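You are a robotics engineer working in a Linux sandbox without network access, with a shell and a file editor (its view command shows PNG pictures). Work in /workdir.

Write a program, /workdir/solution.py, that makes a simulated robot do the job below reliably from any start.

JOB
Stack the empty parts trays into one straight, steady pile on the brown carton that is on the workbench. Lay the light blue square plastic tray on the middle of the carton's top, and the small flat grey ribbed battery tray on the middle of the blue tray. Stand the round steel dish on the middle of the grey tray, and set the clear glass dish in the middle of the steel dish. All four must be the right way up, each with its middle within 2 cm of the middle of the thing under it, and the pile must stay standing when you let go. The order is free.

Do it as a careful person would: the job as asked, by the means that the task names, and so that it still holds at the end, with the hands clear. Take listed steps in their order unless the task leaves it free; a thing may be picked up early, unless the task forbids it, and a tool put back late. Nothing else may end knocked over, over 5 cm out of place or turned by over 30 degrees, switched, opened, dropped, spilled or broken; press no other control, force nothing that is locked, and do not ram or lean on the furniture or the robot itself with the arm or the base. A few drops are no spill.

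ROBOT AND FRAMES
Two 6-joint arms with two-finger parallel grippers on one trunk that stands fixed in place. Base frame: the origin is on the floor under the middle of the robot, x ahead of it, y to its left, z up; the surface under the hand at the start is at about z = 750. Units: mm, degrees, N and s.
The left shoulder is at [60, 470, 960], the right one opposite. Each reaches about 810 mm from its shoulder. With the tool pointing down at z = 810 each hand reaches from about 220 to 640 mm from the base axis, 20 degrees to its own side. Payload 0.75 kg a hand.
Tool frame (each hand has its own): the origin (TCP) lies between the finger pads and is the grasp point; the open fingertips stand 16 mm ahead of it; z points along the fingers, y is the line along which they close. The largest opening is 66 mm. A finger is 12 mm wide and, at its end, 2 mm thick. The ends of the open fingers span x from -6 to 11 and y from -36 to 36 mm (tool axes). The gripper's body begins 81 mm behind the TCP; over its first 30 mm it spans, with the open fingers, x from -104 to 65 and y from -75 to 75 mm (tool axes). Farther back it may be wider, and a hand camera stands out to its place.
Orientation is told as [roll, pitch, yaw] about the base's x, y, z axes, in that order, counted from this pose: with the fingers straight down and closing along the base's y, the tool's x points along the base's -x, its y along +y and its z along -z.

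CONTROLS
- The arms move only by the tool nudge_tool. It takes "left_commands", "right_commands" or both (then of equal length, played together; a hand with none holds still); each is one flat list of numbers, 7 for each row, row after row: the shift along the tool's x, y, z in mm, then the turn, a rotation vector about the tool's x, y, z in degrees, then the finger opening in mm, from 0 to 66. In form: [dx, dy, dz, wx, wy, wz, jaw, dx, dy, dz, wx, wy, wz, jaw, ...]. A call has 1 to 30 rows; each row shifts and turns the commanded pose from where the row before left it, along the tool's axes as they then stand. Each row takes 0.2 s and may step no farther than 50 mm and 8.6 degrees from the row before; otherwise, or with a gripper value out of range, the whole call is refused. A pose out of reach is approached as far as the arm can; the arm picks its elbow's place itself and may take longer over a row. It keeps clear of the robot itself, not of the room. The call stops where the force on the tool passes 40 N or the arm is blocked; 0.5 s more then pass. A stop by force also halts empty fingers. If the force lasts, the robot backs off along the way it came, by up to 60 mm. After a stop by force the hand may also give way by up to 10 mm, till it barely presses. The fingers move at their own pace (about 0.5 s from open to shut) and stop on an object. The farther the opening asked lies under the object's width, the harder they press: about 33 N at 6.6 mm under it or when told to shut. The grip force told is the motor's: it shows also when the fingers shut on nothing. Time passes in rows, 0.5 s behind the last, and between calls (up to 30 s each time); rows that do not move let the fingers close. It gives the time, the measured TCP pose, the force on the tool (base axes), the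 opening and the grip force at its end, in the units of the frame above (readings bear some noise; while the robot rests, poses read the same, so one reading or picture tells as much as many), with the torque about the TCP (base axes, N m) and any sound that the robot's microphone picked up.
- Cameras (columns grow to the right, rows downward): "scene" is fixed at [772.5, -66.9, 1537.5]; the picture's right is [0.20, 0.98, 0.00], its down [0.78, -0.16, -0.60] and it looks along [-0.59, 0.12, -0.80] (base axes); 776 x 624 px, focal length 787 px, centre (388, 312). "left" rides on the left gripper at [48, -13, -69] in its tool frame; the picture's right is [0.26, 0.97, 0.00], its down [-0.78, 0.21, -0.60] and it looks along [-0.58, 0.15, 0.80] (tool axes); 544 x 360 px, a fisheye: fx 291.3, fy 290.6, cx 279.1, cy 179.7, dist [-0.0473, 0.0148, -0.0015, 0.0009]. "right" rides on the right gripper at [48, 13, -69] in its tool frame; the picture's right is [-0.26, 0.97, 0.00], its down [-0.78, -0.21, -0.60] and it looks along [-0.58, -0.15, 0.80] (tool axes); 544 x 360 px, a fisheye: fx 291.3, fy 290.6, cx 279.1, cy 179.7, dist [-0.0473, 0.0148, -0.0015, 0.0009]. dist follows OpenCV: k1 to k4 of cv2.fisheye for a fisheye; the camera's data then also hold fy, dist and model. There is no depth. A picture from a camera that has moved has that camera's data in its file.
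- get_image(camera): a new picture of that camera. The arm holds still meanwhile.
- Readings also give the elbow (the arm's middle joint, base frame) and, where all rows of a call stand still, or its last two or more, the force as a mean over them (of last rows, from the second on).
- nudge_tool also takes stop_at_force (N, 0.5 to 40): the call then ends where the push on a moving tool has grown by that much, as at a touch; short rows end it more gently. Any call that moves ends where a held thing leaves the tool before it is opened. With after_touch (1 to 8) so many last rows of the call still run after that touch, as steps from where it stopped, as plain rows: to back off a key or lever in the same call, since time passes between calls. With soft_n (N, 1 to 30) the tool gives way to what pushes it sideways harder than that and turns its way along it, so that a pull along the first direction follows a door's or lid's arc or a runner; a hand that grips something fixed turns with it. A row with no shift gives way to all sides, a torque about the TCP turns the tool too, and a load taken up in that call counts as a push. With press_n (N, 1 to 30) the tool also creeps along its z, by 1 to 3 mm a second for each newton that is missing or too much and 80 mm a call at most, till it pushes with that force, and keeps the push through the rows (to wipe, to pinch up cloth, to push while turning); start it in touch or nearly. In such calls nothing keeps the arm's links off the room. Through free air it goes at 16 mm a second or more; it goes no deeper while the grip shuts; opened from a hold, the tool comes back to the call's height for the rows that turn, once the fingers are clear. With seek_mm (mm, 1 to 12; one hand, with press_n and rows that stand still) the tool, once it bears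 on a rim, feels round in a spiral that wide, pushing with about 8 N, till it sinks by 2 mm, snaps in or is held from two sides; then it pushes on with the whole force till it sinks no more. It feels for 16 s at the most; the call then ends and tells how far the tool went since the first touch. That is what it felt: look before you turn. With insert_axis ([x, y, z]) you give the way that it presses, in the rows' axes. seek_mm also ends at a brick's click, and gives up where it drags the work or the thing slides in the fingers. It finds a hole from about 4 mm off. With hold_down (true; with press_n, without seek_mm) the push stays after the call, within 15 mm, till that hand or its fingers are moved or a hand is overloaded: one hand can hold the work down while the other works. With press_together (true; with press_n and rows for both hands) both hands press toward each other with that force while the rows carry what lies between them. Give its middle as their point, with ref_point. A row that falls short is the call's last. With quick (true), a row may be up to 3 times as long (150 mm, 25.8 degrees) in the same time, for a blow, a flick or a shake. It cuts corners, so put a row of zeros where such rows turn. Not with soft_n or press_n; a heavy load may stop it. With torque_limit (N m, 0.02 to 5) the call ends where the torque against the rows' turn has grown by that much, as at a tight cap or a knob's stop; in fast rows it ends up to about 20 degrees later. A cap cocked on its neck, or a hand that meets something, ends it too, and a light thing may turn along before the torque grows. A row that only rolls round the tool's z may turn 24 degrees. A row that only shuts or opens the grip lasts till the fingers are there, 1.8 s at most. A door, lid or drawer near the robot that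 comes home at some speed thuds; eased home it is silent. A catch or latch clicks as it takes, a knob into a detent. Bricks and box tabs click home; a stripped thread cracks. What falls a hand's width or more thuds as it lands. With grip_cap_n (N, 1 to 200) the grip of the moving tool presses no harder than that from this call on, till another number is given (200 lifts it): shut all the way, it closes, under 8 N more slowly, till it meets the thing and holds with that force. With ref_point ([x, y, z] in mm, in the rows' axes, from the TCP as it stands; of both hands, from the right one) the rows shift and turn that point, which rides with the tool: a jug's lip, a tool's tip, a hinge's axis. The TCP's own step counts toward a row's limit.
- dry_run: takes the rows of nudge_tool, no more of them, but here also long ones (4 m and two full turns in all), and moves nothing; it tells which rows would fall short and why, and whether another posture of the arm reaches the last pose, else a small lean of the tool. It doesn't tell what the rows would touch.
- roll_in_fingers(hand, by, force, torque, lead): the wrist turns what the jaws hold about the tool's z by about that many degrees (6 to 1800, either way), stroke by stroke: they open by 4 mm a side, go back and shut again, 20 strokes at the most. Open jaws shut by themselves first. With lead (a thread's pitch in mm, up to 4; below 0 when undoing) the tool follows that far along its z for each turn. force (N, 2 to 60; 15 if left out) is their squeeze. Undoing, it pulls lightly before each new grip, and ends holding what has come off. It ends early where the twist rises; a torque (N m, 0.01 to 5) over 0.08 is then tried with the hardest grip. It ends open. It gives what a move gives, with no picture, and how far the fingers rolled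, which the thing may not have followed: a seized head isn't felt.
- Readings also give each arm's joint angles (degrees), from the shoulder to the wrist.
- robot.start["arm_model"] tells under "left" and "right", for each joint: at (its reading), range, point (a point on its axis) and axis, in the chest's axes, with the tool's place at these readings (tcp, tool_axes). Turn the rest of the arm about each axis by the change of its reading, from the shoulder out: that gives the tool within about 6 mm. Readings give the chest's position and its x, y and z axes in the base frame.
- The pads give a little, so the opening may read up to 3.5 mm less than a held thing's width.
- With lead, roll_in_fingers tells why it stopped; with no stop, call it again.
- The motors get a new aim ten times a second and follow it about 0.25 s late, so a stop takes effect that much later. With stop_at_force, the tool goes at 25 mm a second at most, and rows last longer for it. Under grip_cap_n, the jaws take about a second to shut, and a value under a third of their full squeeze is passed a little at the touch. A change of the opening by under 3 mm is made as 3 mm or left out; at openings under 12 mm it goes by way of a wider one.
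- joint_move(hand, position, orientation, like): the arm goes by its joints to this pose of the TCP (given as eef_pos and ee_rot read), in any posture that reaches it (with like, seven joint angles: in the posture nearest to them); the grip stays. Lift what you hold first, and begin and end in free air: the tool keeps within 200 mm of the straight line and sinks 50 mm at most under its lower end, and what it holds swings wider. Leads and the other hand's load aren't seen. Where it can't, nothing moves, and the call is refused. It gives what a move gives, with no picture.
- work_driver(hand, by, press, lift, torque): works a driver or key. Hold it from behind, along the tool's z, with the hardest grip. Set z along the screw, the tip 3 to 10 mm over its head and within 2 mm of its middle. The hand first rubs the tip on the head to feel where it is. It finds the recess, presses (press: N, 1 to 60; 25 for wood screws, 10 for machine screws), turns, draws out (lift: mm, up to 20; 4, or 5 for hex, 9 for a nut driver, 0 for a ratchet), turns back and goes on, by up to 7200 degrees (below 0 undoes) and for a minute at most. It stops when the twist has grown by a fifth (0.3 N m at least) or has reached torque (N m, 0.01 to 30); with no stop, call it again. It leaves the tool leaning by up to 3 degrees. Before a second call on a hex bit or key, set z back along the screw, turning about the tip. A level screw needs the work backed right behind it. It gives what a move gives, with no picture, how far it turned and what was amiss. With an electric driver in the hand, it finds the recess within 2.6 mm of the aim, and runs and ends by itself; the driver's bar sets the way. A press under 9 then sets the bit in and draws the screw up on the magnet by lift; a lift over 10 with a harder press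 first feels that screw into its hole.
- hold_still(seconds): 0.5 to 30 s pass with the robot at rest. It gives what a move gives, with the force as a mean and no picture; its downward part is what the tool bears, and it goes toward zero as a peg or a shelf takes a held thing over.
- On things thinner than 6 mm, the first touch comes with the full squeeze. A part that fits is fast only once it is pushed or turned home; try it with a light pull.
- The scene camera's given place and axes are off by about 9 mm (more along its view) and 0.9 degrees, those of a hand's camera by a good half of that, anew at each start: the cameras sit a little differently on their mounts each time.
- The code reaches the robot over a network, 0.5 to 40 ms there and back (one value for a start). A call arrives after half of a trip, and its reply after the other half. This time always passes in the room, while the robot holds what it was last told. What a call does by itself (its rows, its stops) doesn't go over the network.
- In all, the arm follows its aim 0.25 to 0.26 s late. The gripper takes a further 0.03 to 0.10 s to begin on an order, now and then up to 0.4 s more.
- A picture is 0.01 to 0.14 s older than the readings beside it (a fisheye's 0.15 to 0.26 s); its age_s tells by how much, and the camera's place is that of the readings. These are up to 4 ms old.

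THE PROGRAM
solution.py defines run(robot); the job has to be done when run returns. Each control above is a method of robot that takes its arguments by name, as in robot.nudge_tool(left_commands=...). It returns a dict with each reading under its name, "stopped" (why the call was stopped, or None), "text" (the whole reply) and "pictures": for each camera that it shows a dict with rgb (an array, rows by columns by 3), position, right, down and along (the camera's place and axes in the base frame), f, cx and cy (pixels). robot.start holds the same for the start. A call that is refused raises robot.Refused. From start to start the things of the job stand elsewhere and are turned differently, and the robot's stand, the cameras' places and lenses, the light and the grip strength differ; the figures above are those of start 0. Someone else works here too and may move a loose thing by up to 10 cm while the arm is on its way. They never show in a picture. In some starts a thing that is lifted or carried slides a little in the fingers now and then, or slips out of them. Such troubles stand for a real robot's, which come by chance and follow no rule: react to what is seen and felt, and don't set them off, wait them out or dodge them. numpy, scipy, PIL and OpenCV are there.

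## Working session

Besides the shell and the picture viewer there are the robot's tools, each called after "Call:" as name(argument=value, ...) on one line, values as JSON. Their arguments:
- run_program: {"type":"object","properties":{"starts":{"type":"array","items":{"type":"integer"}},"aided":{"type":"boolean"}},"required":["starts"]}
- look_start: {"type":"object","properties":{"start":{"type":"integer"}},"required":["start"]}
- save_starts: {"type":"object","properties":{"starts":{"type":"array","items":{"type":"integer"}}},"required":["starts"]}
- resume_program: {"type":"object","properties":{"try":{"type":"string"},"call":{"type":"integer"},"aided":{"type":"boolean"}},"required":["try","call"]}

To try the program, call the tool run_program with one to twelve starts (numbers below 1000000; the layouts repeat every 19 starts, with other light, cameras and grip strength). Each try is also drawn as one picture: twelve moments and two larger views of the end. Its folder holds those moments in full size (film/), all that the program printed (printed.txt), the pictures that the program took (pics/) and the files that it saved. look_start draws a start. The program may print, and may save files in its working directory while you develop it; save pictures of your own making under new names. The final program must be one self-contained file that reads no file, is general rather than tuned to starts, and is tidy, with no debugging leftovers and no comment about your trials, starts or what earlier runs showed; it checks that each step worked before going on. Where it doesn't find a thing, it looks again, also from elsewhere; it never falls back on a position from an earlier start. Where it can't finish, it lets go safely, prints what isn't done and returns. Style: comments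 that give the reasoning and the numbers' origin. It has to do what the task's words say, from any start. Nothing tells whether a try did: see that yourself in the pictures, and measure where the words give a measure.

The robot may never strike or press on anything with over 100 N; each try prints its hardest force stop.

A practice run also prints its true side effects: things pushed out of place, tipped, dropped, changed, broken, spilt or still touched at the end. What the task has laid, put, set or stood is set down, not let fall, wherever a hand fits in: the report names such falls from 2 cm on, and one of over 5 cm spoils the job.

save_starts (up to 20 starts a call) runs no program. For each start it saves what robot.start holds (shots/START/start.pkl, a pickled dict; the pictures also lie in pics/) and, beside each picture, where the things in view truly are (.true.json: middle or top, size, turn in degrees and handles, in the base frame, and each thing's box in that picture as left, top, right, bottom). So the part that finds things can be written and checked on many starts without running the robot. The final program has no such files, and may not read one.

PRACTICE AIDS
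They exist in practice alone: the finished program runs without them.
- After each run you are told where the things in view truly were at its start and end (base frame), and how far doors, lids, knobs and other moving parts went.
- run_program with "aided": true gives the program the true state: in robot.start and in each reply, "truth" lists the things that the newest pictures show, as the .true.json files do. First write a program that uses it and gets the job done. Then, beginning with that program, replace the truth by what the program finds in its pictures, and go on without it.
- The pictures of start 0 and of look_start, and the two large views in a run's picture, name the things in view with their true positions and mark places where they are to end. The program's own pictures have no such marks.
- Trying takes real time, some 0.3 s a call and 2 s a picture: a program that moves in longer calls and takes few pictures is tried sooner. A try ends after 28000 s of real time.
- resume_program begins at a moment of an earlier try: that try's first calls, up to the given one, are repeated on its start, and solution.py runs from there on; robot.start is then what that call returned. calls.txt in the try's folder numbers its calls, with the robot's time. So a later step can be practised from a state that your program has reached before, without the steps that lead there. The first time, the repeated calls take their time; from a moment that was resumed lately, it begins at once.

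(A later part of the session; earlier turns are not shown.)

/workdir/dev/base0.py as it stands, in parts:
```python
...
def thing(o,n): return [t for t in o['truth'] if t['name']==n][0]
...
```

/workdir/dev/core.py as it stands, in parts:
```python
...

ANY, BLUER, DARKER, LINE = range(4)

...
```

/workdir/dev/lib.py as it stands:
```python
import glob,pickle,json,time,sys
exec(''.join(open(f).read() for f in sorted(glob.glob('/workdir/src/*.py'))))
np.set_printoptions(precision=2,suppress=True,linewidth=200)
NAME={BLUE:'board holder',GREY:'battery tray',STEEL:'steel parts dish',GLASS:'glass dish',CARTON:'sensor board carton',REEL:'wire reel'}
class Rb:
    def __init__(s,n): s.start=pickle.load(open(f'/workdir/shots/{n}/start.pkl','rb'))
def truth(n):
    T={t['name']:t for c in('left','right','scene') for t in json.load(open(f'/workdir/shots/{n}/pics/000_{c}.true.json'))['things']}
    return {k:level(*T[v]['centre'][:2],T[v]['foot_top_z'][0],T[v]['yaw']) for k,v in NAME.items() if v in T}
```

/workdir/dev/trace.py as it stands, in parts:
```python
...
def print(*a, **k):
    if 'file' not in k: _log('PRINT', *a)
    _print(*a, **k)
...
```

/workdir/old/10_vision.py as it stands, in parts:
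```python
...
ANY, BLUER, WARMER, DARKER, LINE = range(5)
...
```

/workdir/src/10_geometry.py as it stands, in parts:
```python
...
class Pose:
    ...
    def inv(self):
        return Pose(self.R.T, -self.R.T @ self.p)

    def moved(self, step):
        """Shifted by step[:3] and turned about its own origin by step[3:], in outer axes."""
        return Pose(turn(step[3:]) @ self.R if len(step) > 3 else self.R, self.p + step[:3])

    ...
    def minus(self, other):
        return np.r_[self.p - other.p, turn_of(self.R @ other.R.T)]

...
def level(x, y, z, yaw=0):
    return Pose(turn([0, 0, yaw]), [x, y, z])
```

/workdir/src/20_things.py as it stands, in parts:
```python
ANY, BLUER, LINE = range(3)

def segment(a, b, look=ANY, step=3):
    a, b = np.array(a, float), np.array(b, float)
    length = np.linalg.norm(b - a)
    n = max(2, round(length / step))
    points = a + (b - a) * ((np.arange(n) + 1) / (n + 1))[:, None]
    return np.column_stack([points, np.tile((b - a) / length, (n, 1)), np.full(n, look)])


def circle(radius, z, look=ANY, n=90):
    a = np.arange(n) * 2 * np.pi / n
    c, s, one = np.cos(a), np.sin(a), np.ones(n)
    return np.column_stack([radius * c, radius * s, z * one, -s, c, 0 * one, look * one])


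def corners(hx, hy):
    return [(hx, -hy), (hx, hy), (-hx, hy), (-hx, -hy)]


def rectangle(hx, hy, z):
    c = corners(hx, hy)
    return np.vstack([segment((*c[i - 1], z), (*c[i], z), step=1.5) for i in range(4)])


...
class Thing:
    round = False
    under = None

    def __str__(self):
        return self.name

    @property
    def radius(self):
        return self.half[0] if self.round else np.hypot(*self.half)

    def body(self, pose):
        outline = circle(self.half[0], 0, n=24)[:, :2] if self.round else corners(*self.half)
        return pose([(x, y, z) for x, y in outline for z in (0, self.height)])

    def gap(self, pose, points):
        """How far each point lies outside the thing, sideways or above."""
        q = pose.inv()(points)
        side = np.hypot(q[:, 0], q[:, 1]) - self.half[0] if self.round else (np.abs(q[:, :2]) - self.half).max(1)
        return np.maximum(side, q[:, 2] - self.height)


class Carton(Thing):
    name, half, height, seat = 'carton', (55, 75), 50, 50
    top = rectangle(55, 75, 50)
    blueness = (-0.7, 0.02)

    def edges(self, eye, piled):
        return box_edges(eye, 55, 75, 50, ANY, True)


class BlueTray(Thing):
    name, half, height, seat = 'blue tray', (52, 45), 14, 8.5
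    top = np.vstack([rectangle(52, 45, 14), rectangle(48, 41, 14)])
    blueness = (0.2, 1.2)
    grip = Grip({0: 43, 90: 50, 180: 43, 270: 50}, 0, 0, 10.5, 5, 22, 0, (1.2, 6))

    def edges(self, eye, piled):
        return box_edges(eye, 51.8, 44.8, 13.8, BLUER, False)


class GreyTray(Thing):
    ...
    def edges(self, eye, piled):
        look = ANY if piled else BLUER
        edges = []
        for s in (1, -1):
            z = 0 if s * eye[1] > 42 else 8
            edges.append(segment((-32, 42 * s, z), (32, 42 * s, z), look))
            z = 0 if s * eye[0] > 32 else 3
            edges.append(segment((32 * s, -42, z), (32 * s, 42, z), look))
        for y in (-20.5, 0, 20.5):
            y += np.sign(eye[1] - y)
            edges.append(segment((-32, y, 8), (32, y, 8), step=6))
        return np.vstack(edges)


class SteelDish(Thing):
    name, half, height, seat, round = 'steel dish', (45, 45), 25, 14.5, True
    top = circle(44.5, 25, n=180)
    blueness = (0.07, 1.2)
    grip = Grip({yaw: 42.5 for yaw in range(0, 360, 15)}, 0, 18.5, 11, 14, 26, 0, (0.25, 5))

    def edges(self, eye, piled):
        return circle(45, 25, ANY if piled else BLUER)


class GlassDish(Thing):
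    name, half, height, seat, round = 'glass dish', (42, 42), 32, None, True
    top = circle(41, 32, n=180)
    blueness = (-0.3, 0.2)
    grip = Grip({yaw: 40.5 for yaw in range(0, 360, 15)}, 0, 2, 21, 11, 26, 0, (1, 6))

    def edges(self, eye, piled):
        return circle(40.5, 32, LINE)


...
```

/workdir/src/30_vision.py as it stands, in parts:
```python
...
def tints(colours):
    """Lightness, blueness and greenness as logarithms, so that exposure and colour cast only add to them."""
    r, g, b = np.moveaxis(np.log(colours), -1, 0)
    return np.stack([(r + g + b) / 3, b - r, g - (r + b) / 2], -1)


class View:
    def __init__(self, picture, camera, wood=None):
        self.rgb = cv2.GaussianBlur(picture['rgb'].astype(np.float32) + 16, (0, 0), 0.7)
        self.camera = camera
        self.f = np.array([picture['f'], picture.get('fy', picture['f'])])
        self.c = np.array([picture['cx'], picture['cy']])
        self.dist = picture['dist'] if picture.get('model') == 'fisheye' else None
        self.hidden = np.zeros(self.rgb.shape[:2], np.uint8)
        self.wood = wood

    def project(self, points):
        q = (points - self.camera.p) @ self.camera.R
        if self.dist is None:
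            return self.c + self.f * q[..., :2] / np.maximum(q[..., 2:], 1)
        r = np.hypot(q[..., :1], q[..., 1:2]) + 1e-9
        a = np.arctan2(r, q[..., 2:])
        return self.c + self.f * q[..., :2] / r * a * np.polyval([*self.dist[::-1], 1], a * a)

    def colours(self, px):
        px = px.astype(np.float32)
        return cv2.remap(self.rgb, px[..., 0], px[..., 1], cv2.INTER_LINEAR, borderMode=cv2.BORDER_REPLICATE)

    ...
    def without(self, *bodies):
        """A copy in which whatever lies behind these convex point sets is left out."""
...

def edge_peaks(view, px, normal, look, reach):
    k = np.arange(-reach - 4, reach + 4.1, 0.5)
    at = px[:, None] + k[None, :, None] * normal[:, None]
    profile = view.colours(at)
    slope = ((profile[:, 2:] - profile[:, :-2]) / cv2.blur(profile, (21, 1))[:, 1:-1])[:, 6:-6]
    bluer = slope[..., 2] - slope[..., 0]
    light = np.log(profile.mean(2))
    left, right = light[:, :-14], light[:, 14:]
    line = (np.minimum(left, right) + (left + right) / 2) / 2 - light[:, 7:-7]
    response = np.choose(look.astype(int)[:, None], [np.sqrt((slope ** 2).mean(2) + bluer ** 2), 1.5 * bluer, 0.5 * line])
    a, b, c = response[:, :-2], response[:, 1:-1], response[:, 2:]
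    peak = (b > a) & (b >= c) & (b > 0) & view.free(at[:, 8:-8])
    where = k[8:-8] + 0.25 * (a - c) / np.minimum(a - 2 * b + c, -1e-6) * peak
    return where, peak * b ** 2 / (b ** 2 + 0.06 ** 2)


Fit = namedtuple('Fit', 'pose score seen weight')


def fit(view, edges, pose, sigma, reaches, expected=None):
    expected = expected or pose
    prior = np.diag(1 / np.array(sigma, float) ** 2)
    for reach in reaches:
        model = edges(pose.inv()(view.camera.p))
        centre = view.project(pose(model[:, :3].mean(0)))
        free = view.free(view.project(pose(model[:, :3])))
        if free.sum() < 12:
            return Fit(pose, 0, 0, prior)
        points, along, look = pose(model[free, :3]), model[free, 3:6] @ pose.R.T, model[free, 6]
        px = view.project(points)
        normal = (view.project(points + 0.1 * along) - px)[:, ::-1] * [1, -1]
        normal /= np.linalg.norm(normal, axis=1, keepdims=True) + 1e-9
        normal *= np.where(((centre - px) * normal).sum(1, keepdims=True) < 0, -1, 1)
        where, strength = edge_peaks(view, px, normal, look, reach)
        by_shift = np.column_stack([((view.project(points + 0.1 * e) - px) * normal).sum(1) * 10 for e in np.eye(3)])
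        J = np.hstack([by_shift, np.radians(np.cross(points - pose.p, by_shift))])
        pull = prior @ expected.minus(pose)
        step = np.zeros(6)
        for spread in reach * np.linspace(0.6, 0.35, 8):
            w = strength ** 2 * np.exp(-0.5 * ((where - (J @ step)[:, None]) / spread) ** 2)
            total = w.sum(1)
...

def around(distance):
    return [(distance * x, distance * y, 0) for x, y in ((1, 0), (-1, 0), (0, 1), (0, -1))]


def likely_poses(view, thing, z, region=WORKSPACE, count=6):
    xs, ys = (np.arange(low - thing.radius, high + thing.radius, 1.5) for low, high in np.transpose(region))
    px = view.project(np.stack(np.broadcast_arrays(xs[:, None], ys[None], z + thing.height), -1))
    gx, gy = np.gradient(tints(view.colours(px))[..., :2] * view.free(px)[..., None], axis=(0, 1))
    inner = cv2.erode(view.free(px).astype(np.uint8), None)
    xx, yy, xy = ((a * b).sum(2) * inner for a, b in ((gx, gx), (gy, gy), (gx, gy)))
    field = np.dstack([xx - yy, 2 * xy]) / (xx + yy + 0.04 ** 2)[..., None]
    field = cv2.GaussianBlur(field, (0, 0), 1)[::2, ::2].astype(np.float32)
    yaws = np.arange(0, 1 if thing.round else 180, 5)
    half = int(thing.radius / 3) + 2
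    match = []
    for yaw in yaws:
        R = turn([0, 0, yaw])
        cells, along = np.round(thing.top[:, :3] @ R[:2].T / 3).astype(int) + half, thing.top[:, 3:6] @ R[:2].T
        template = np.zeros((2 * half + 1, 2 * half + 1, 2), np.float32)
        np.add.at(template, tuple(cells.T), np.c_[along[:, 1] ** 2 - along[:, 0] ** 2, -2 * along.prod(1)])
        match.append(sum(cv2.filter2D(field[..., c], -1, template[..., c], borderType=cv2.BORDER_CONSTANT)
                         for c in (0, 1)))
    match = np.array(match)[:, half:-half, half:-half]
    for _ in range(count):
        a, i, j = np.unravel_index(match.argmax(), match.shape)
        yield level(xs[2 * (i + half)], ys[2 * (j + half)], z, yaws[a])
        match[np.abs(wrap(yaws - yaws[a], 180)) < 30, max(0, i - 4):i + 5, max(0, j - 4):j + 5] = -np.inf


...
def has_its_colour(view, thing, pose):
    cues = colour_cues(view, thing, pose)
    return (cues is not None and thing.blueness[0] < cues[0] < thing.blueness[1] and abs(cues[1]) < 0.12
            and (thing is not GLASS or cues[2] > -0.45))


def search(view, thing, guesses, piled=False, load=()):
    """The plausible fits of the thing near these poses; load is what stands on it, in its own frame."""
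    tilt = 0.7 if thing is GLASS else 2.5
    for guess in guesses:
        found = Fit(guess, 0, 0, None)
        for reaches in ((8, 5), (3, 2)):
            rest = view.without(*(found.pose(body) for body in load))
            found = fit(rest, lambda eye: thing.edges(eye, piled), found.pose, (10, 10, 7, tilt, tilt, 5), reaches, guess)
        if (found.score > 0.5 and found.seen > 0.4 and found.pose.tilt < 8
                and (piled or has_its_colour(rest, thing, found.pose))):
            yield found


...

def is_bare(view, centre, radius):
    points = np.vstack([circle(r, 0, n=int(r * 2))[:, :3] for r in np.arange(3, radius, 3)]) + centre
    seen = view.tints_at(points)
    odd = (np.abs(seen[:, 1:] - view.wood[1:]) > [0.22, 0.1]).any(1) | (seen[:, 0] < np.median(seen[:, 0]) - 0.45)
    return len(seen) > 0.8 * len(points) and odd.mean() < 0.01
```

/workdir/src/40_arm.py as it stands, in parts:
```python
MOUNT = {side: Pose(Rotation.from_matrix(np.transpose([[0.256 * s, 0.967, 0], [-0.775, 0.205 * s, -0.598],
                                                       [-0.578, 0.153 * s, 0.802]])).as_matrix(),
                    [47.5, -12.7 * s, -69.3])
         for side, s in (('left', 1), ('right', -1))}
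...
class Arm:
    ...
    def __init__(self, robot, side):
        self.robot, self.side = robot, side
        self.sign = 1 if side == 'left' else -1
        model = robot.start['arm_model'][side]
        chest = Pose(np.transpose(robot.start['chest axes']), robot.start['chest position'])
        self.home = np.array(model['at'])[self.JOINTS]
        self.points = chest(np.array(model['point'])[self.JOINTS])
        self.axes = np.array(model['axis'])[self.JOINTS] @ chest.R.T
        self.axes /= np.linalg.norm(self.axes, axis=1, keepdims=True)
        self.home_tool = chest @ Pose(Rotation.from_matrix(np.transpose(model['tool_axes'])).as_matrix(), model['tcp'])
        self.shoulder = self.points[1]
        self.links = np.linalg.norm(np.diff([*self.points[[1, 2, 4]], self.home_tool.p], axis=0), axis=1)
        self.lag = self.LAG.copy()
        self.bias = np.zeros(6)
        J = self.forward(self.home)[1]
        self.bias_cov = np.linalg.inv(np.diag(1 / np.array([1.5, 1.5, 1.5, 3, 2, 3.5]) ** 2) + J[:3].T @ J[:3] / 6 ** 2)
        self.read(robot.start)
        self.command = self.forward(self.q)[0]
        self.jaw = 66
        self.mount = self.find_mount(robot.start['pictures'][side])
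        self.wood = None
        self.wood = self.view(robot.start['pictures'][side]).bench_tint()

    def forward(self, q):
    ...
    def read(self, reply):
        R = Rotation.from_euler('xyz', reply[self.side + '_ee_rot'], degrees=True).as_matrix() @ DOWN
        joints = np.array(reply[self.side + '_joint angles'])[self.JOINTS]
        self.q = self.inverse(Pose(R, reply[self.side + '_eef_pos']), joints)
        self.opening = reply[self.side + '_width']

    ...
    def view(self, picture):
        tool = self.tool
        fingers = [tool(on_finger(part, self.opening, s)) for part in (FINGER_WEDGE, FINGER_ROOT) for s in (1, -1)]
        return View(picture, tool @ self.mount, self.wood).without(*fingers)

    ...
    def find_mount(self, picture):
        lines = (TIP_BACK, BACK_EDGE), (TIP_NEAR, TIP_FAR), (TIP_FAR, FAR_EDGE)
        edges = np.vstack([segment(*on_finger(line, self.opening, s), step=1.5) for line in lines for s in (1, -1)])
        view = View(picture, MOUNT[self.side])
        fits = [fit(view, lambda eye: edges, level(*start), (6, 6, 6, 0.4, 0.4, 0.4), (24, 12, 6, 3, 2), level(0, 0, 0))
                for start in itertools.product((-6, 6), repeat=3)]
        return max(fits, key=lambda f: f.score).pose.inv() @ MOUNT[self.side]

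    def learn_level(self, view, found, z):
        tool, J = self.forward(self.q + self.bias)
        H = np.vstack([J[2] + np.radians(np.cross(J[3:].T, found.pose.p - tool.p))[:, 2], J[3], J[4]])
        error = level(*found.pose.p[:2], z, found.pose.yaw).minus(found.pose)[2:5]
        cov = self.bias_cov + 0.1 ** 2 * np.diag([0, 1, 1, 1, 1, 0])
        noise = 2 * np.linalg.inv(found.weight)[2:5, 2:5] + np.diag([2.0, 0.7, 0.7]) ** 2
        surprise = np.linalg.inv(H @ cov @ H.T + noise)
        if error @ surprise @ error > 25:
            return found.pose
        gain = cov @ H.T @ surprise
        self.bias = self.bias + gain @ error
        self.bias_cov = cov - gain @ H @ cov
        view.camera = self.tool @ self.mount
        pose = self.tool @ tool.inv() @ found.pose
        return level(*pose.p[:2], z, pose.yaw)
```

View /tmp/m.png

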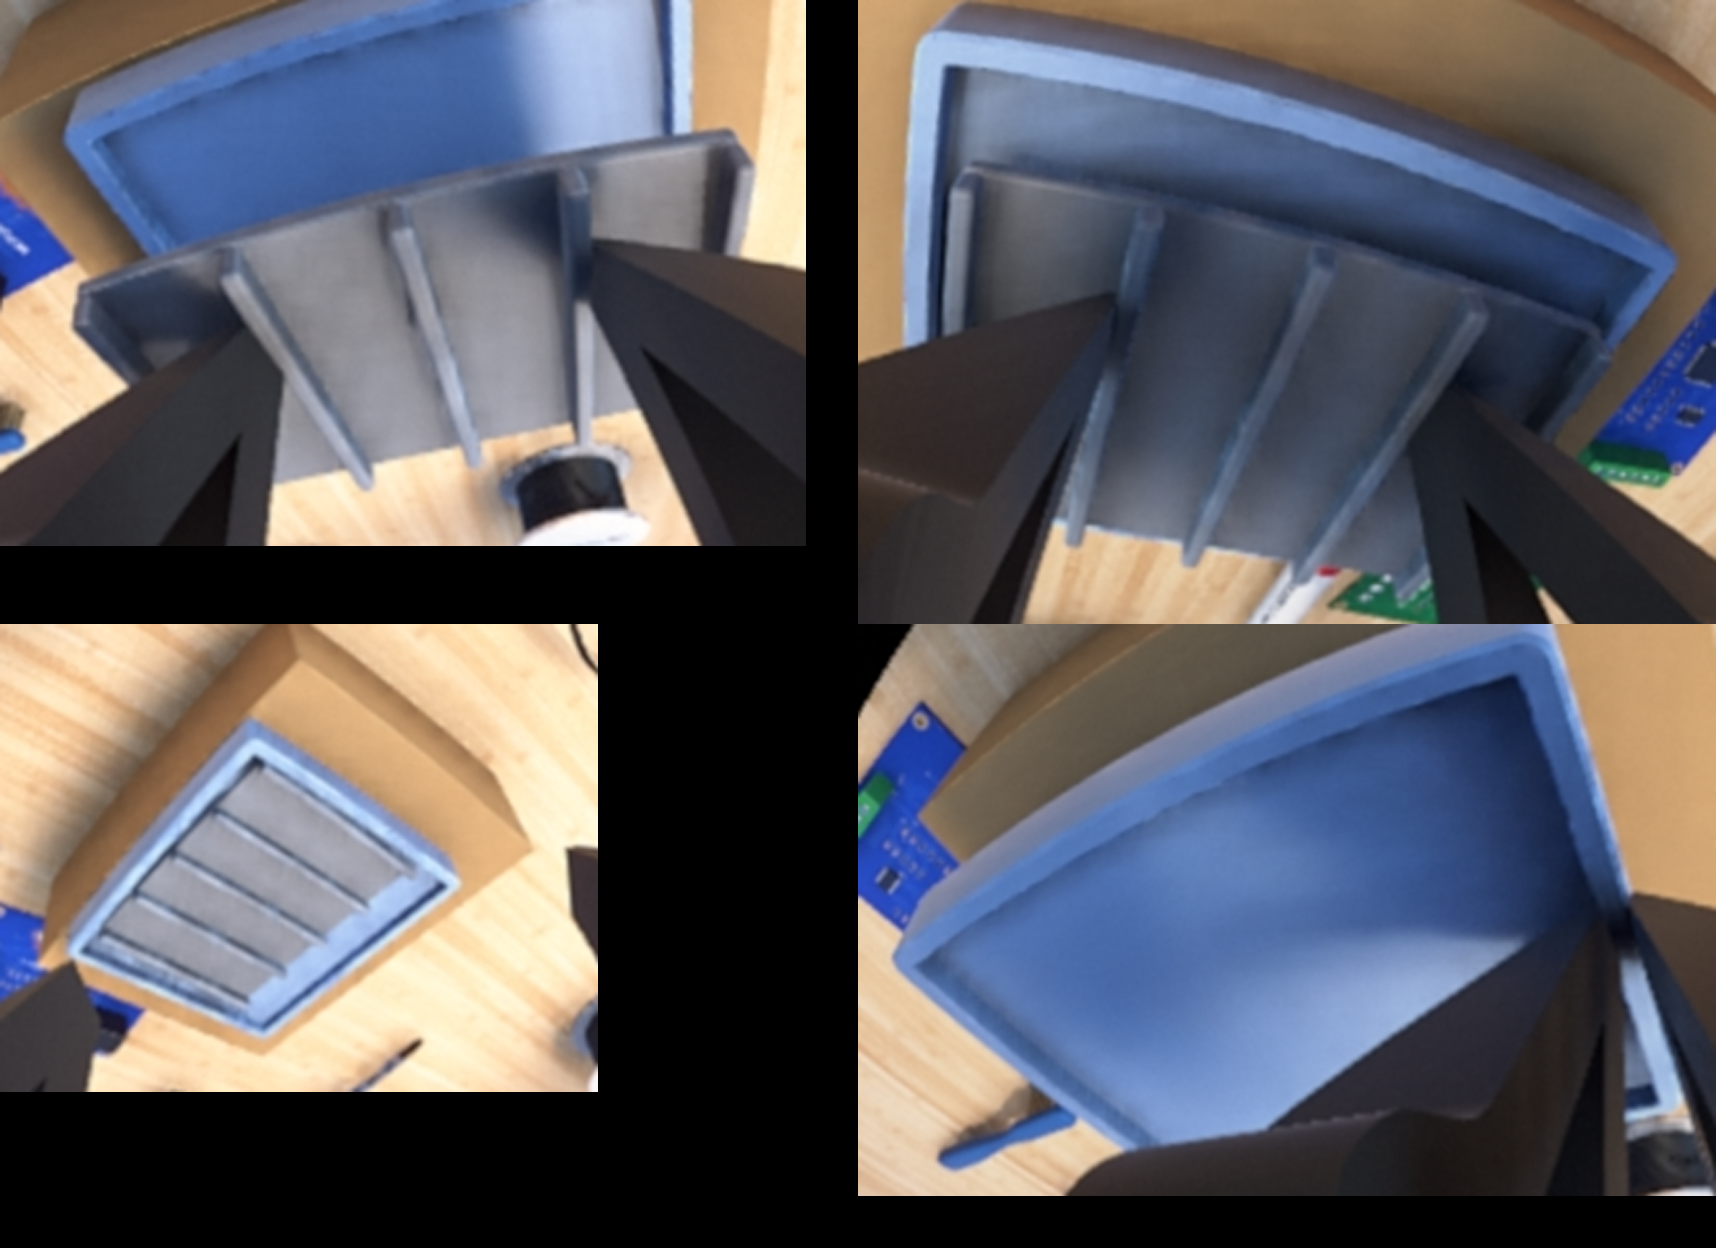

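```bash
cd /workdir && cut -c1-150 runs/011_start0/log.txt | sed 's/ c\[.*//; s/  */ /g' > /tmp/l0; grep -n "PLAN\|PRINT\|PILE" /tmp/l0 | cut -c1-140 | head -24; L=$(grep -n "PLAN steel" /tmp/l0 | head -1 | cut -d: -f1); sed -n "$((L+4)),$((L+75))p" /tmp/l0 | grep -v "PLAN\|PILE\|inspect_pile"
```

```text
7: 4 #3 PLAN blue tray left 3.6 lean 5 [403. 4. 45. -37.] [519. -4. 62. 42.] goal [428.4 55.6 800. ] -91
10: 12 #5 PILE carto [420. 50. 750.] t0
12: 15 #7 PLAN blue tray left 5.6 lean 5 [349. -6. 41. 61.] [516. -3. 61. 37.] goal [418. 46.8 800. ] 1
35: 52 #39 PILE carto [420. 50. 750.] t0 blue [421. 49. 800.] t0
36: 52 #39 PLAN grey tray right 5.0 lean 22 [ 508. 18. 71. -136.] [560. 17. 57. -48.] goal [419.3 46. 808.5] -89
40: 60 #42 PILE carto [420. 50. 750.] t0 blue [421. 49. 800.] t0
42: 64 #44 PLAN grey tray left 5.1 lean 14 [570. 14. 66. -75.] [517. -12. 56. 54.] goal [423.1 46.7 808.5] -92
46: 71 #47 PILE carto [420. 50. 750.] t0 blue [421. 49. 800.] t0
74: 117 #85 PILE carto [420. 50. 750.] t0 blue [421. 48. 800.] t0 grey [423. 50. 809.] t0
75: 117 #85 PLAN steel dish right 1.1 lean 5 [374. -30. 40. 32.] [538. -6. 51. -59.] goal [426.8 50.1 816.5] 74
80: 125 #88 PILE carto [420. 50. 750.] t0 blue [421. 48. 800.] t0 grey [423. 50. 809.] t0
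82: 130 #90 PLAN steel dish right 1.1 lean 5 [383. -30. 40. 30.] [538. -8. 52. -53.] goal [428.2 45.6 816.5] 70
106: 166 #120 PILE carto [420. 50. 750.] t0 blue [421. 49. 800.] t0 grey [424. 51. 809.] t0 steel [427. 45. 817.5] t0
107: 166 #120 PLAN glass dish left 1.0 lean 14 [433. 19. 45. -78.] [510. -6. 55. 31.] goal [428.5 43.3 831. ] -80
113: 174 #123 PILE carto [420. 50. 750.] t0 blue [421. 49. 800.] t0 grey [424. 51. 809.] t0 steel [427. 45. 817.5] t0
116: 180 #127 PLAN glass dish left 0.8 lean 5 [382. 7. 40. -46.] [531. -2. 67. 41.] goal [428.8 44.5 831. ] -77
164: 248 #194 PRINT Trouble: the glass dish does not go down onto its seat.
172: 263 #204 PLAN glass dish left 0.9 lean 5 [383. 13. 41. -52.] [531. -2. 67. 41.] goal [430.4 45.9 831. ] -77
178: 267 #207 PILE carto [420. 50. 750.] t0 blue [423. 48. 800.] t0 grey [427. 54. 809.] t0 steel [431. 49. 817.5] t0
180: 270 #209 PLAN glass dish left 0.7 lean 5 [367. 6. 37. -29.] [529. -2. 67. 41.] goal [431.9 49.7 831. ] -62
227: 334 #271 PRINT Trouble: the glass dish does not go down onto its seat.
235: 348 #281 PLAN glass dish left 0.8 lean 5 [368. 13. 36. -37.] [529. -2. 67. 41.] goal [431.4 48.9 831. ] -62
241: 352 #284 PILE carto [420. 50. 750.] t0 blue [423. 48. 800.] t0 grey [427. 55. 809.] t0 steel [434. 49. 817.5] t0
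243: 356 #286 PLAN glass dish left 0.7 lean 5 [373. 6. 38. -29.] [532. -2. 68. 41.] goal [436. 49.5 831. ] -61
 125 #88 track grey tray 0.68 1.00 [-3.1 3. 0.2 0.2 0.4 0.6] err [ 2.1 -1.4 -0.3] yaw -1 tilt 0.5/0
 130 #90 sight steel dish 0.85 1.00 z750 err [ 0.7 -4.7 -0.2] yaw 0 tilt 0.3/0
 130 #90 pick
 133 #93 track steel dish 0.85 0.83 [-2.1 0.7 0.8 0.5 -0.1 0. ] err [-1.5 -4.2 0.3] yaw 0 tilt 0.5/0
 136 #96 track steel dish 0.84 0.79 [0.3 0.3 1.7 0.2 0.1 0. ] err [-1. -3.8 1.2] yaw 0 tilt 0.2/0
 137 #97 move touch [-0.5 0.7 1. 0.1 -0.3 -0.1]
 139 #98 jaw 0 0.7 33.5 bias [ 0.4 0.3 -0.4 -1.1 0.7 -1.4]
 141 #100 track steel dish 0.89 0.50 [ 0.8 1.7 -0.5 -0.3 0.2 -0. ] err [ 0.1 -3.2 0.6] yaw 0 tilt 0.6/1
 141 #100 line_up
 146 #103 track steel dish 0.83 0.50 [ 0.3 0.3 -0.1 0.5 -0. 0. ] err [ 2.2 -1.6 -0.1] yaw 0 tilt 0.5/2
 146 #103 track blue tray 0.88 0.45 [-0.7 0.2 -0.5 -0.1 -0. 0.5] err [ 1.3 -0.2 -0.5] yaw -1 tilt 0.1/0
 149 #106 track steel dish 0.83 0.50 [ 0. -0. -0.1 -0.1 -0.1 0. ] err [ 2.5 -2. 0.3] yaw 0 tilt 0.6/2
 149 #106 track blue tray 0.84 0.45 [ 0.6 -1.2 0.5 -0.2 -0. -0. ] err [ 2. -1.4 0.5] yaw -1 tilt 0.2/0
 155 #112 track steel dish 0.86 0.50 [ 0. -0.1 -0.1 -0.2 -0.2 -0. ] err [ 2.7 -1.8 -0.4] yaw 0 tilt 0.5/1
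 155 #112 track blue tray 0.82 0.41 [-0.9 0.2 -0.6 -0. 0.2 -0.1] err [ 1.1 -1.2 -0.6] yaw -1 tilt 0.2/0
 155 #112 lower
 157 #113 move touch [ 0. -0.5 2.6 0.2 -0.3 0.2]
 157 #114 track steel dish 0.85 0.49 [ 0.3 -0. 0.5 1.2 -1.3 0. ] err [ 2.6 -2.7 0. ] yaw 0 tilt 2.2/1
 157 #114 let_go
 160 #116 jaw 22 21.8 0.0 bias [ 0.4 0.3 -0.4 -1.1 0.7 -1.4]
 166 #120 sight carton 0.79 0.57 z750 err [-0.6 -4. 0. ] yaw -2 tilt 0.3/0
 166 #120 track blue tray 0.93 0.53 [ 0.4 0.5 -1.1 0.5 -0.2 0.3] err [ 0.6 -2.9 -1.1] yaw -1 tilt 0.5/0
 166 #120 track grey tray 0.73 0.30 [-16.7 8.7 0.5 0.4 0.1 3.4] err [-14.3 1.3 0. ] yaw 2 tilt 0.4/0
 166 #120 track steel dish 0.74 1.00 [ 0.5 0.8 -2.2 1.4 2. 0.2] err [ 1.6 -2.3 -2.2] yaw 0 tilt 2.8/0
 174 #123 sight carton 0.64 0.80 z750 err [ 1.3 0.6 -1.1] yaw 2 tilt 4.5/0
 174 #123 track blue tray 0.93 0.60 [-0.2 -2.7 -0.7 -0.5 -1. -0.1] err [ 3. -3.3 -0.7] yaw 1 tilt 1.1/0
 174 #123 track grey tray 0.71 0.33 [-17.3 8.2 -1.5 -0. -0.6 3.4] err [-12.2 3.2 -2. ] yaw 4 tilt 0.6/0
 174 #123 track steel dish 0.80 1.00 [-2.6 -1.3 2.2 -0.8 -2. 0.1] err [ 1.4 -0.3 1.2] yaw 0 tilt 2.2/0
 178 #125 sight glass dish 0.84 0.89 z750 err [-0.2 -1.6 0.9] yaw 0 tilt 0.9/0
 180 #127 sight glass dish 0.83 1.00 z750 err [ 1.5 -1.3 0.9] yaw 0 tilt 1.0/0
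 180 #127 pick
 184 #130 track glass dish 0.70 0.78 [-2.2 -1.4 -0.2 0.5 -0.5 -0. ] err [-0.7 -3. -0.2] yaw 0 tilt 0.7/0
 188 #135 track glass dish 0.63 0.73 [-0.1 -0.2 0.1 0.3 -0.5 -0. ] err [-0.8 -3.1 0.1] yaw 0 tilt 0.6/0
 190 #136 move touch [ 0. 0.9 -0.7 0.1 -0.2 0.1]
 192 #137 jaw 0 2.2 32.8 bias [ 0.3 0.3 -0.5 -1. 0.7 0.4]
 194 #139 track glass dish 0.66 0.43 [ 2.2 -0.3 -0.3 -0.7 -1.7 -0. ] err [-0.9 -2. 0.8] yaw 0 tilt 1.8/1
 194 #139 line_up
 199 #142 track glass dish 0.73 0.43 [-0.6 0. 0.2 -0.2 0.7 0. ] err [ 0.3 -0.9 1.6] yaw 0 tilt 1.3/4
 199 #142 track steel dish 0.66 0.70 [-1.3 0.3 2.5 -0. -0.2 0. ] err [ 0.5 -0.2 1.5] yaw 0 tilt 0.2/0
 200 #144 track glass dish 0.75 0.43 [-0.6 0. 0.6 -0.3 0.7 0. ] err [-0.3 -1.2 2.8] yaw 0 tilt 0.8/3
 200 #144 track steel dish 0.66 0.67 [-0.3 -0.2 1.6 -0. 0. 0. ] err [ 0.2 -0.4 0.6] yaw 0 tilt 0.0/0
 206 #150 track glass dish 0.76 0.43 [-0.3 -0. 0.2 -0.1 0.3 0. ] err [-0.6 -1. 2.2] yaw 0 tilt 0.3/3
 206 #150 track steel dish 0.58 0.60 [ 0.2 -0.1 -0.6 -0.4 -0.4 0. ] err [ 0.4 -0.5 -1.6] yaw 0 tilt 0.6/0
 206 #150 lower
 208 #151 move touch [-0.5 -0.9 5.7 -0.6 0.1 -0.3]
 208 #152 track glass dish 0.77 0.43 [-0.7 0.1 1.1 0. -0. 0. ] err [-1.6 -1.2 3.7] yaw 0 tilt 0.4/2
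 208 #152 line_up
 210 #153 move [-0.8 -0.4 -9.1 0.6 0.7 -0.1]
 210 #154 track glass dish 0.73 0.43 [-0.2 -0.3 0.2 -0.4 0. 0. ] err [-1.4 -0.9 3.9] yaw 0 tilt 0.7/3
 210 #154 track steel dish 0.68 0.69 [-0.5 1.6 2.2 -0.1 -0.2 0. ] err [ 0.9 -1. 1.2] yaw 0 tilt 0.2/0
 216 #160 track glass dish 0.75 0.43 [-0.8 0.1 0.4 -0.2 1. -0. ] err [-2.4 -1.2 4.6] yaw 0 tilt 0.9/2
 216 #160 track steel dish 0.69 0.66 [-0.2 0.1 1.8 0.1 0.1 0. ] err [ 0.8 -0.9 0.8] yaw 0 tilt 0.2/0
 219 #163 track glass dish 0.75 0.43 [-0.3 0.1 0.2 0.1 0.2 0. ] err [-2.2 -1.4 4.4] yaw 0 tilt 0.3/3
 219 #163 track steel dish 0.64 0.60 [-0.1 -0.2 0. -0.8 -0.4 -0. ] err [ 0.6 -0.9 -1. ] yaw 0 tilt 0.9/0
 219 #163 lower
 221 #164 move touch [-0.7 -1.5 7. -0.2 -0.3 -0.5]
 221 #165 track glass dish 0.74 0.42 [-0.2 -0.4 1.6 -1. -0.6 -0. ] err [-3.1 -1. 5.3] yaw 0 tilt 1.5/3
 221 #165 line_up
 223 #167 track glass dish 0.71 0.42 [-0.1 0.2 -1. 0.9 0.1 -0. ] err [-2.4 -0.8 4.6] yaw 0 tilt 1.7/4
 223 #167 track steel dish 0.66 0.68 [ 1.7 1.2 2.7 -0. -0.2 0. ] err [ 0.3 -0.9 1.7] yaw 0 tilt 0.2/0
 225 #170 track glass dish 0.74 0.42 [ 0.1 -0. -0.2 -0.3 0.5 0. ] err [-1.9 -1.5 5.1] yaw 0 tilt 0.5/3
 225 #170 track steel dish 0.66 0.63 [-0.1 0.1 1.6 0.7 -0.1 0. ] err [ 0.2 -0.9 0.6] yaw 0 tilt 0.7/0
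 231 #176 track glass dish 0.76 0.42 [-0.4 0.1 0.2 0.2 0.3 0. ] err [-2.6 -1.5 5.5] yaw 0 tilt 0.2/3
 231 #176 track steel dish 0.69 0.61 [-0.4 -0.8 0.7 -0.1 0.5 -0. ] err [-0.1 -1.6 -0.3] yaw 0 tilt 0.5/0
```

```bash
cd /workdir && cp -r src old/src_v2 && python3 - <<'E'
def sub(f,a,b,n=1):
    s=open(f).read(); assert a in s,(f,a); open(f,'w').write(s.replace(a,b,n))
def between(f,a,b,new):
    s=open(f).read(); i=s.index(a); j=s.index(b,i); open(f,'w').write(s[:i]+new+s[j:])
T='src/20_things.py';V='src/30_vision.py';A='src/40_arm.py';P='src/50_plan.py';J='src/60_job.py'
sub(T,"ANY, BLUER, LINE = range(3)","ANY, BLUER, DARKER, LINE = range(4)")
between(T,"def rectangle(","Grip = ",'''def rectangle(hx, hy, z, look=ANY, step=3):
    c = corners(hx, hy)
    return np.vstack([segment((*c[i - 1], z), (*c[i], z), look, step) for i in range(4)])


def box_edges(eye, half, heights, look):
    c = corners(*half)
    facing = [eye[0] > half[0], eye[1] > half[1], eye[0] < -half[0], eye[1] < -half[1]]
    z = [0 if facing[i] else heights[i % 2] for i in range(4)]
    outline = [segment((*c[i], z[i]), (*c[(i + 1) % 4], z[i]), look) for i in range(4)]
    outline += [segment((*c[i], z[i - 1]), (*c[i], z[i]), look) for i in range(4) if abs(z[i] - z[i - 1]) > 10]
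    creases = [segment((*c[i], heights[i % 2]), (*c[(i + 1) % 4], heights[i % 2])) for i in range(4) if facing[i]]
    return outline, creases


''')
sub(T,"    round = False\n    under = None\n","    round = False\n    under = None\n    blur = 0.5\n")
between(T,"        outline = circle(self.half[0]","    def gap",'''        if self.round:
            outline = circle(self.half[0], 0, n=24)[:, :2]
        else:
            outline = [*corners(*self.half), *rectangle(*self.half, 0, step=15)[:, :2]]
        return pose([(x, y, z) for x, y in outline for z in (0, self.height)])

''')
sub(T,"top = rectangle(55, 75, 50)","top = rectangle(55, 75, 50, step=1.5)")
sub(T,"        return box_edges(eye, 55, 75, 50, ANY, True)","        outline, creases = box_edges(eye, self.half, (50, 50), ANY)\n        return np.vstack(outline + creases)")
sub(T,"top = np.vstack([rectangle(52, 45, 14), rectangle(48, 41, 14)])","top = np.vstack([rectangle(52, 45, 14, step=1.5), rectangle(48, 41, 14, step=1.5)])")
sub(T,"        return box_edges(eye, 51.8, 44.8, 13.8, BLUER, False)","        outline, _ = box_edges(eye, (51.8, 44.8), (13.8, 13.8), BLUER)\n        return np.vstack(outline + [rectangle(48, 41, 13.8, DARKER, 5)])")
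between(T,"        look = ANY if piled else BLUER\n","class SteelDish",'''        outline, _ = box_edges(eye, self.half, (3, 8), ANY if piled else BLUER)
        ribs = [y + np.sign(eye[1] - y) for y in (-20.5, 0, 20.5)]
        return np.vstack(outline + [segment((-32, y, 8), (32, y, 8), step=6) for y in ribs])


''')
sub(T,"    blueness = (-0.3, 0.2)\n","    blueness = (-0.3, 0.2)\n    blur = 1\n")

sub(V,"def __init__(self, picture, camera, wood=None):","def __init__(self, picture, camera, wood=(0, 0, 0)):")
between(V,"def edge_peaks","def around",'''def edge_peaks(view, px, normal, look, reach):
    k = np.arange(-reach - 4, reach + 4.1, 0.5)
    at = px[:, None] + k[None, :, None] * normal[:, None]
    profile = view.colours(at)
    slope = ((profile[:, 2:] - profile[:, :-2]) / cv2.blur(profile, (21, 1))[:, 1:-1])[:, 6:-6]
    bluer = slope[..., 2] - slope[..., 0]
    light, blue, _ = np.moveaxis(tints(profile), -1, 0)
    brown_outside = np.clip((0.5 + view.wood[1] - blue[:, :-14]) / 0.2, 0, 1)
    left, right = light[:, :-14], light[:, 14:]
    line = (np.minimum(left, right) + (left + right) / 2) / 2 - light[:, 7:-7]
    response = np.choose(look.astype(int)[:, None], [np.sqrt((slope ** 2).mean(2) + bluer ** 2),
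                                                     1.5 * bluer * brown_outside, -slope.mean(2), 0.5 * line])
    a, b, c = response[:, :-2], response[:, 1:-1], response[:, 2:]
    peak = (b > a) & (b >= c) & (b > 0) & view.free(at[:, 8:-8])
    where = k[8:-8] + 0.25 * (a - c) / np.minimum(a - 2 * b + c, -1e-6) * peak
    return where, peak * b ** 2 / (b ** 2 + 0.06 ** 2)


Belief = namedtuple('Belief', 'pose weight')
Fit = namedtuple('Fit', 'pose weight score seen surprise')


def believe(pose, sigma, frame=None):
    frame = frame or level(*pose.p)
    G = np.block([[frame.R, np.radians(np.cross(frame.R.T, pose.p - frame.p)).T], [np.zeros((3, 3)), frame.R]]) * sigma
    return Belief(pose, np.linalg.inv(G @ G.T))


def fit(view, edges, blur, belief, pose, reaches):
    for reach in reaches:
        model = edges(pose.inv()(view.camera.p))
        free = view.free(view.project(pose(model[:, :3])))
        if free.sum() < 12:
            return Fit(pose, belief.weight, 0, 0, 0)
        points, along, look = pose(model[free, :3]), model[free, 3:6] @ pose.R.T, model[free, 6]
        px = view.project(points)
        normal = (view.project(points + 0.1 * along) - px)[:, ::-1] * [1, -1]
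        normal /= np.linalg.norm(normal, axis=1, keepdims=True) + 1e-9
        where, strength = edge_peaks(view, px, normal, look, reach)
        by_shift = np.column_stack([((view.project(points + 0.1 * e) - px) * normal).sum(1) * 10 for e in np.eye(3)])
        J = np.hstack([by_shift, np.radians(np.cross(points - pose.p, by_shift))])
        slack = blur * np.linalg.norm(by_shift, axis=1)
        pull = belief.weight @ belief.pose.minus(pose)
        step = np.zeros(6)
        for part in np.linspace(0.6, 0.35, 8):
            spread = np.hypot(part * reach, slack / 2)
            w = strength ** 2 * np.exp(-0.5 * ((where - (J @ step)[:, None]) / spread[:, None]) ** 2)
            total = w.sum(1)
            trust = total / (total + 0.15) * 25 / len(model) / ((part * reach) ** 2 / 2 + slack ** 2)
            weight = J.T @ (J * trust[:, None]) + belief.weight
            step = np.linalg.solve(weight, J.T @ (trust * (w * where).sum(1) / (total + 1e-9)) + pull)
        pose = pose.moved(step)
    miss = (where - (J @ step)[:, None]) / np.hypot(0.9, slack / 2)[:, None]
    change = pose.minus(belief.pose)
    return Fit(pose, weight, (strength * np.exp(-0.5 * miss ** 2)).max(1).mean(), free.mean(),
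               change @ belief.weight @ change)


def quality(found):
    return found.score * found.seen ** 0.35


def track(view, thing, belief, piled=False, starts=()):
    """The best fit close to a believed pose; further fits begin at the poses in starts."""
    def edges(eye):
        return thing.edges(eye, piled)
    fits = [fit(view, edges, thing.blur, belief, belief.pose, (5, 4, 3))]
    fits += [fit(view, edges, thing.blur, belief, start, (14, 8, 5, 3, 3)) for start in (belief.pose, *starts)]
    return max(fits, key=lambda found: quality(found) - 0.008 * min(found.surprise, 15))


''')
between(V,"def around","def likely_poses",'''def around(pose, distance):
    return [pose.moved((distance * x, distance * y, 0)) for x, y in ((1, 0), (-1, 0), (0, 1), (0, -1))]


''')
between(V,"    tilt = 0.7 if thing is GLASS else 2.5","def is_bare",'''    tilt = 0.7 if thing is GLASS else 3
    for pose in guesses:
        belief = believe(pose, (10, 10, 7, tilt, tilt, 5))
        for reaches in ((8, 5), (3, 2)):
            rest = view.without(*(pose(body) for body in load))
            found = fit(rest, lambda eye: thing.edges(eye, piled), thing.blur, belief, pose, reaches)
            pose = found.pose
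        if found.score > 0.5 and found.seen > 0.4 and pose.tilt < 10 and (piled or has_its_colour(rest, thing, pose)):
            yield found


''')
between(A,"        view = View(picture, MOUNT[self.side])","    def learn_level",'''        view, belief = View(picture, MOUNT[self.side]), believe(level(0, 0, 0), (6, 6, 6, 0.4, 0.4, 0.4))
        fits = [fit(view, lambda eye: edges, 0.3, belief, level(*start), (24, 12, 6, 3, 2))
                for start in itertools.product((-6, 6), repeat=3)]
        return max(fits, key=lambda f: f.score).pose.inv() @ MOUNT[self.side]

''')
sub(A,"        self.wood = None\n","        self.wood = np.zeros(3)\n")
s=open(A).read(); i=s.index("    def learn_level")
open(A,'w').write(s[:i]+'''    def learn_level(self, view, found, z, yaw=None):
        tool, J = self.forward(self.q + self.bias)
        n = 3 if yaw is None else 4
        H = np.vstack([J[2] + np.radians(np.cross(J[3:].T, found.pose.p - tool.p))[:, 2], J[3:]])[:n]
        error = level(*found.pose.p[:2], z, found.pose.yaw if yaw is None else yaw).minus(found.pose)[2:2 + n]
        cov = self.bias_cov + 0.15 ** 2 * np.eye(6)
        noise = (np.linalg.inv(found.weight)[2:, 2:] + np.diag([1.5, 0.5, 0.5, 1.5]) ** 2)[:n, :n]
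        noise *= max(1, error @ np.linalg.solve(H @ cov @ H.T + noise, error) / 12)
        gain = cov @ H.T @ np.linalg.inv(H @ cov @ H.T + noise)
        self.bias = self.bias + gain @ error
        self.bias_cov = cov - gain @ H @ cov
        view.camera = self.tool @ self.mount
        pose = self.tool @ tool.inv() @ found.pose
        return level(*pose.p[:2], z, pose.yaw)


''')
E
cat > /tmp/a.py <<'E'
exec(open('/workdir/dev/lib.py').read())
import pickle
old=pickle.load(open('/workdir/dev/mounts.pkl','rb')) if 0 else None
src_old=''.join(open(f).read() for f in sorted(glob.glob('/workdir/old/src_v2/*.py'))); G={}; exec(src_old,G)
for n in range(0,39,3):
    for s in('left','right'):
        a=Arm(Rb(n),s); b=G['Arm'](Rb(n),s)
        print(n,s[0],(a.mount.p-MOUNT[s].p).round(1),(a.mount.p-b.mount.p).round(1),end=' | ')
    print()
E
python3 /tmp/a.py; cat dev/det0.py | head -5; cat dev/t2.py
```

```text
0 l [-4.4  1.4  6. ] [-0.   0.1 -0. ] | 0 r [ 3.3  3.  -6.7] [-0.1  0.1  0. ] | 
3 l [-5.5  0.8  3.8] [-0.1 -0.  -0.1] | 3 r [-0.3 -1.4  5.3] [ 0.1 -0.   0.1] | 
6 l [ 3.9 -1.4 -5.3] [0.  0.1 0. ] | 6 r [-4.4  5.   5.2] [-0.1 -0.  -0.1] | 
9 l [11.2 -3.2 -7.7] [0.1 0.  0. ] | 9 r [-1.1 -1.9  1.5] [ 0.  0. -0.] | 
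12 l [ 0.5 -1.3 -1.9] [-0.1  0.  -0.1] | 12 r [-5.   1.3  7.4] [-0.1  0.1 -0. ] | 
15 l [-12.3   5.5  11.2] [ 0.   0.2 -0. ] | 15 r [-6.6 -0.3  8.4] [-0.   0.2  0. ] | 
18 l [ 2.1 -1.4  0.5] [0.1 0.  0. ] | 18 r [3.8 3.  2.3] [ 0.1 -0.1 -0. ] | 
21 l [-4.4  2.6  8.3] [-0.   0.1 -0.1] | 21 r [ 5.8 -2.3 -4.8] [0.  0.1 0. ] | 
24 l [ 0.7  0.5 -8. ] [-0.   0.2 -0.1] | 24 r [ 0.6  1.6 -3.8] [-0.1 -0.2 -0.1] | 
27 l [ 2.2  0.8 -1. ] [-0.1  0.1 -0.1] | 27 r [ 2.2 -0.  -1.3] [-0.2 -0.1 -0.1] | 
30 l [  7.3  -4.1 -10.6] [ 0.  -0.1  0.1] | 30 r [ 3.4  2.9 -0.8] [ 0. -0.  0.] | 
33 l [-3.5  0.4  3.1] [-0.1  0.2 -0.1] | 33 r [-1.8 -2.8  1.8] [0.1 0.  0. ] | 
36 l [-1.3  0.4 -5. ] [ 0.1  0.2 -0. ] | 36 r [ 0.5 -1.   5.1] [0. 0. 0.] | 
import sys,pickle,json,time
exec(open('src/10_vision.py').read()+open('src/20_arm.py').read())
np.set_printoptions(precision=2,suppress=True,linewidth=200)
NAME={'blue':'board holder','grey':'battery tray','steel':'steel parts dish','glass':'glass dish','carton':'sensor board carton'}
EDG={'blue':blue_edges,'grey':grey_edges,'steel':steel_edges,'glass':glass_edges,'carton':carton_edges}
exec(open('dev/lib.py').read())
r=Rb(0); arms=[Arm(r,s) for s in('left','right')]
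print(arms[0].posture(arms[0].tool),arms[0].q,arms[0].links,arms[0].wood)
for s in range(19):
    W=truth(s); o='%2d'%s; t0=time.time()
    for th in ORDER[1:]:
        goals=[(g,0) for g in seats(th,W[th.under])]
        if th is BLUE:
            ex=[best_plan(arms,GREY,W[GREY],[(h,0) for h in seats(GREY,g)],W).cost for g,_ in goals[:12]]*2
            goals=[(g,min(e,8)) for (g,_),e in zip(goals,ex)]
        p=best_plan(arms,th,W[th],goals,W)
        if p.arm is None: o+=' | %s NONE'%th.name[:5]; W[th]=goals[0][0]; continue
        lean=np.degrees(np.arcsin(-p.grasp.R[2,0]/np.cos(np.radians(th.grip.slope))))
        a,b=p.arm.posture(W[th]@p.grasp),p.arm.posture(p.goal@p.grasp)
        o+=' | %s %.1f L%2d d%d,%d b%d,%d'%(p.arm.side[0],p.cost,abs(round(lean)),a[0],b[0],a[2],b[2]); W[th]=p.goal
        if th is BLUE: o+=' y%d'%wrap(p.goal.yaw-W[CARTON].yaw,90)
    print(o,'%.1fs'%(time.time()-t0))
```

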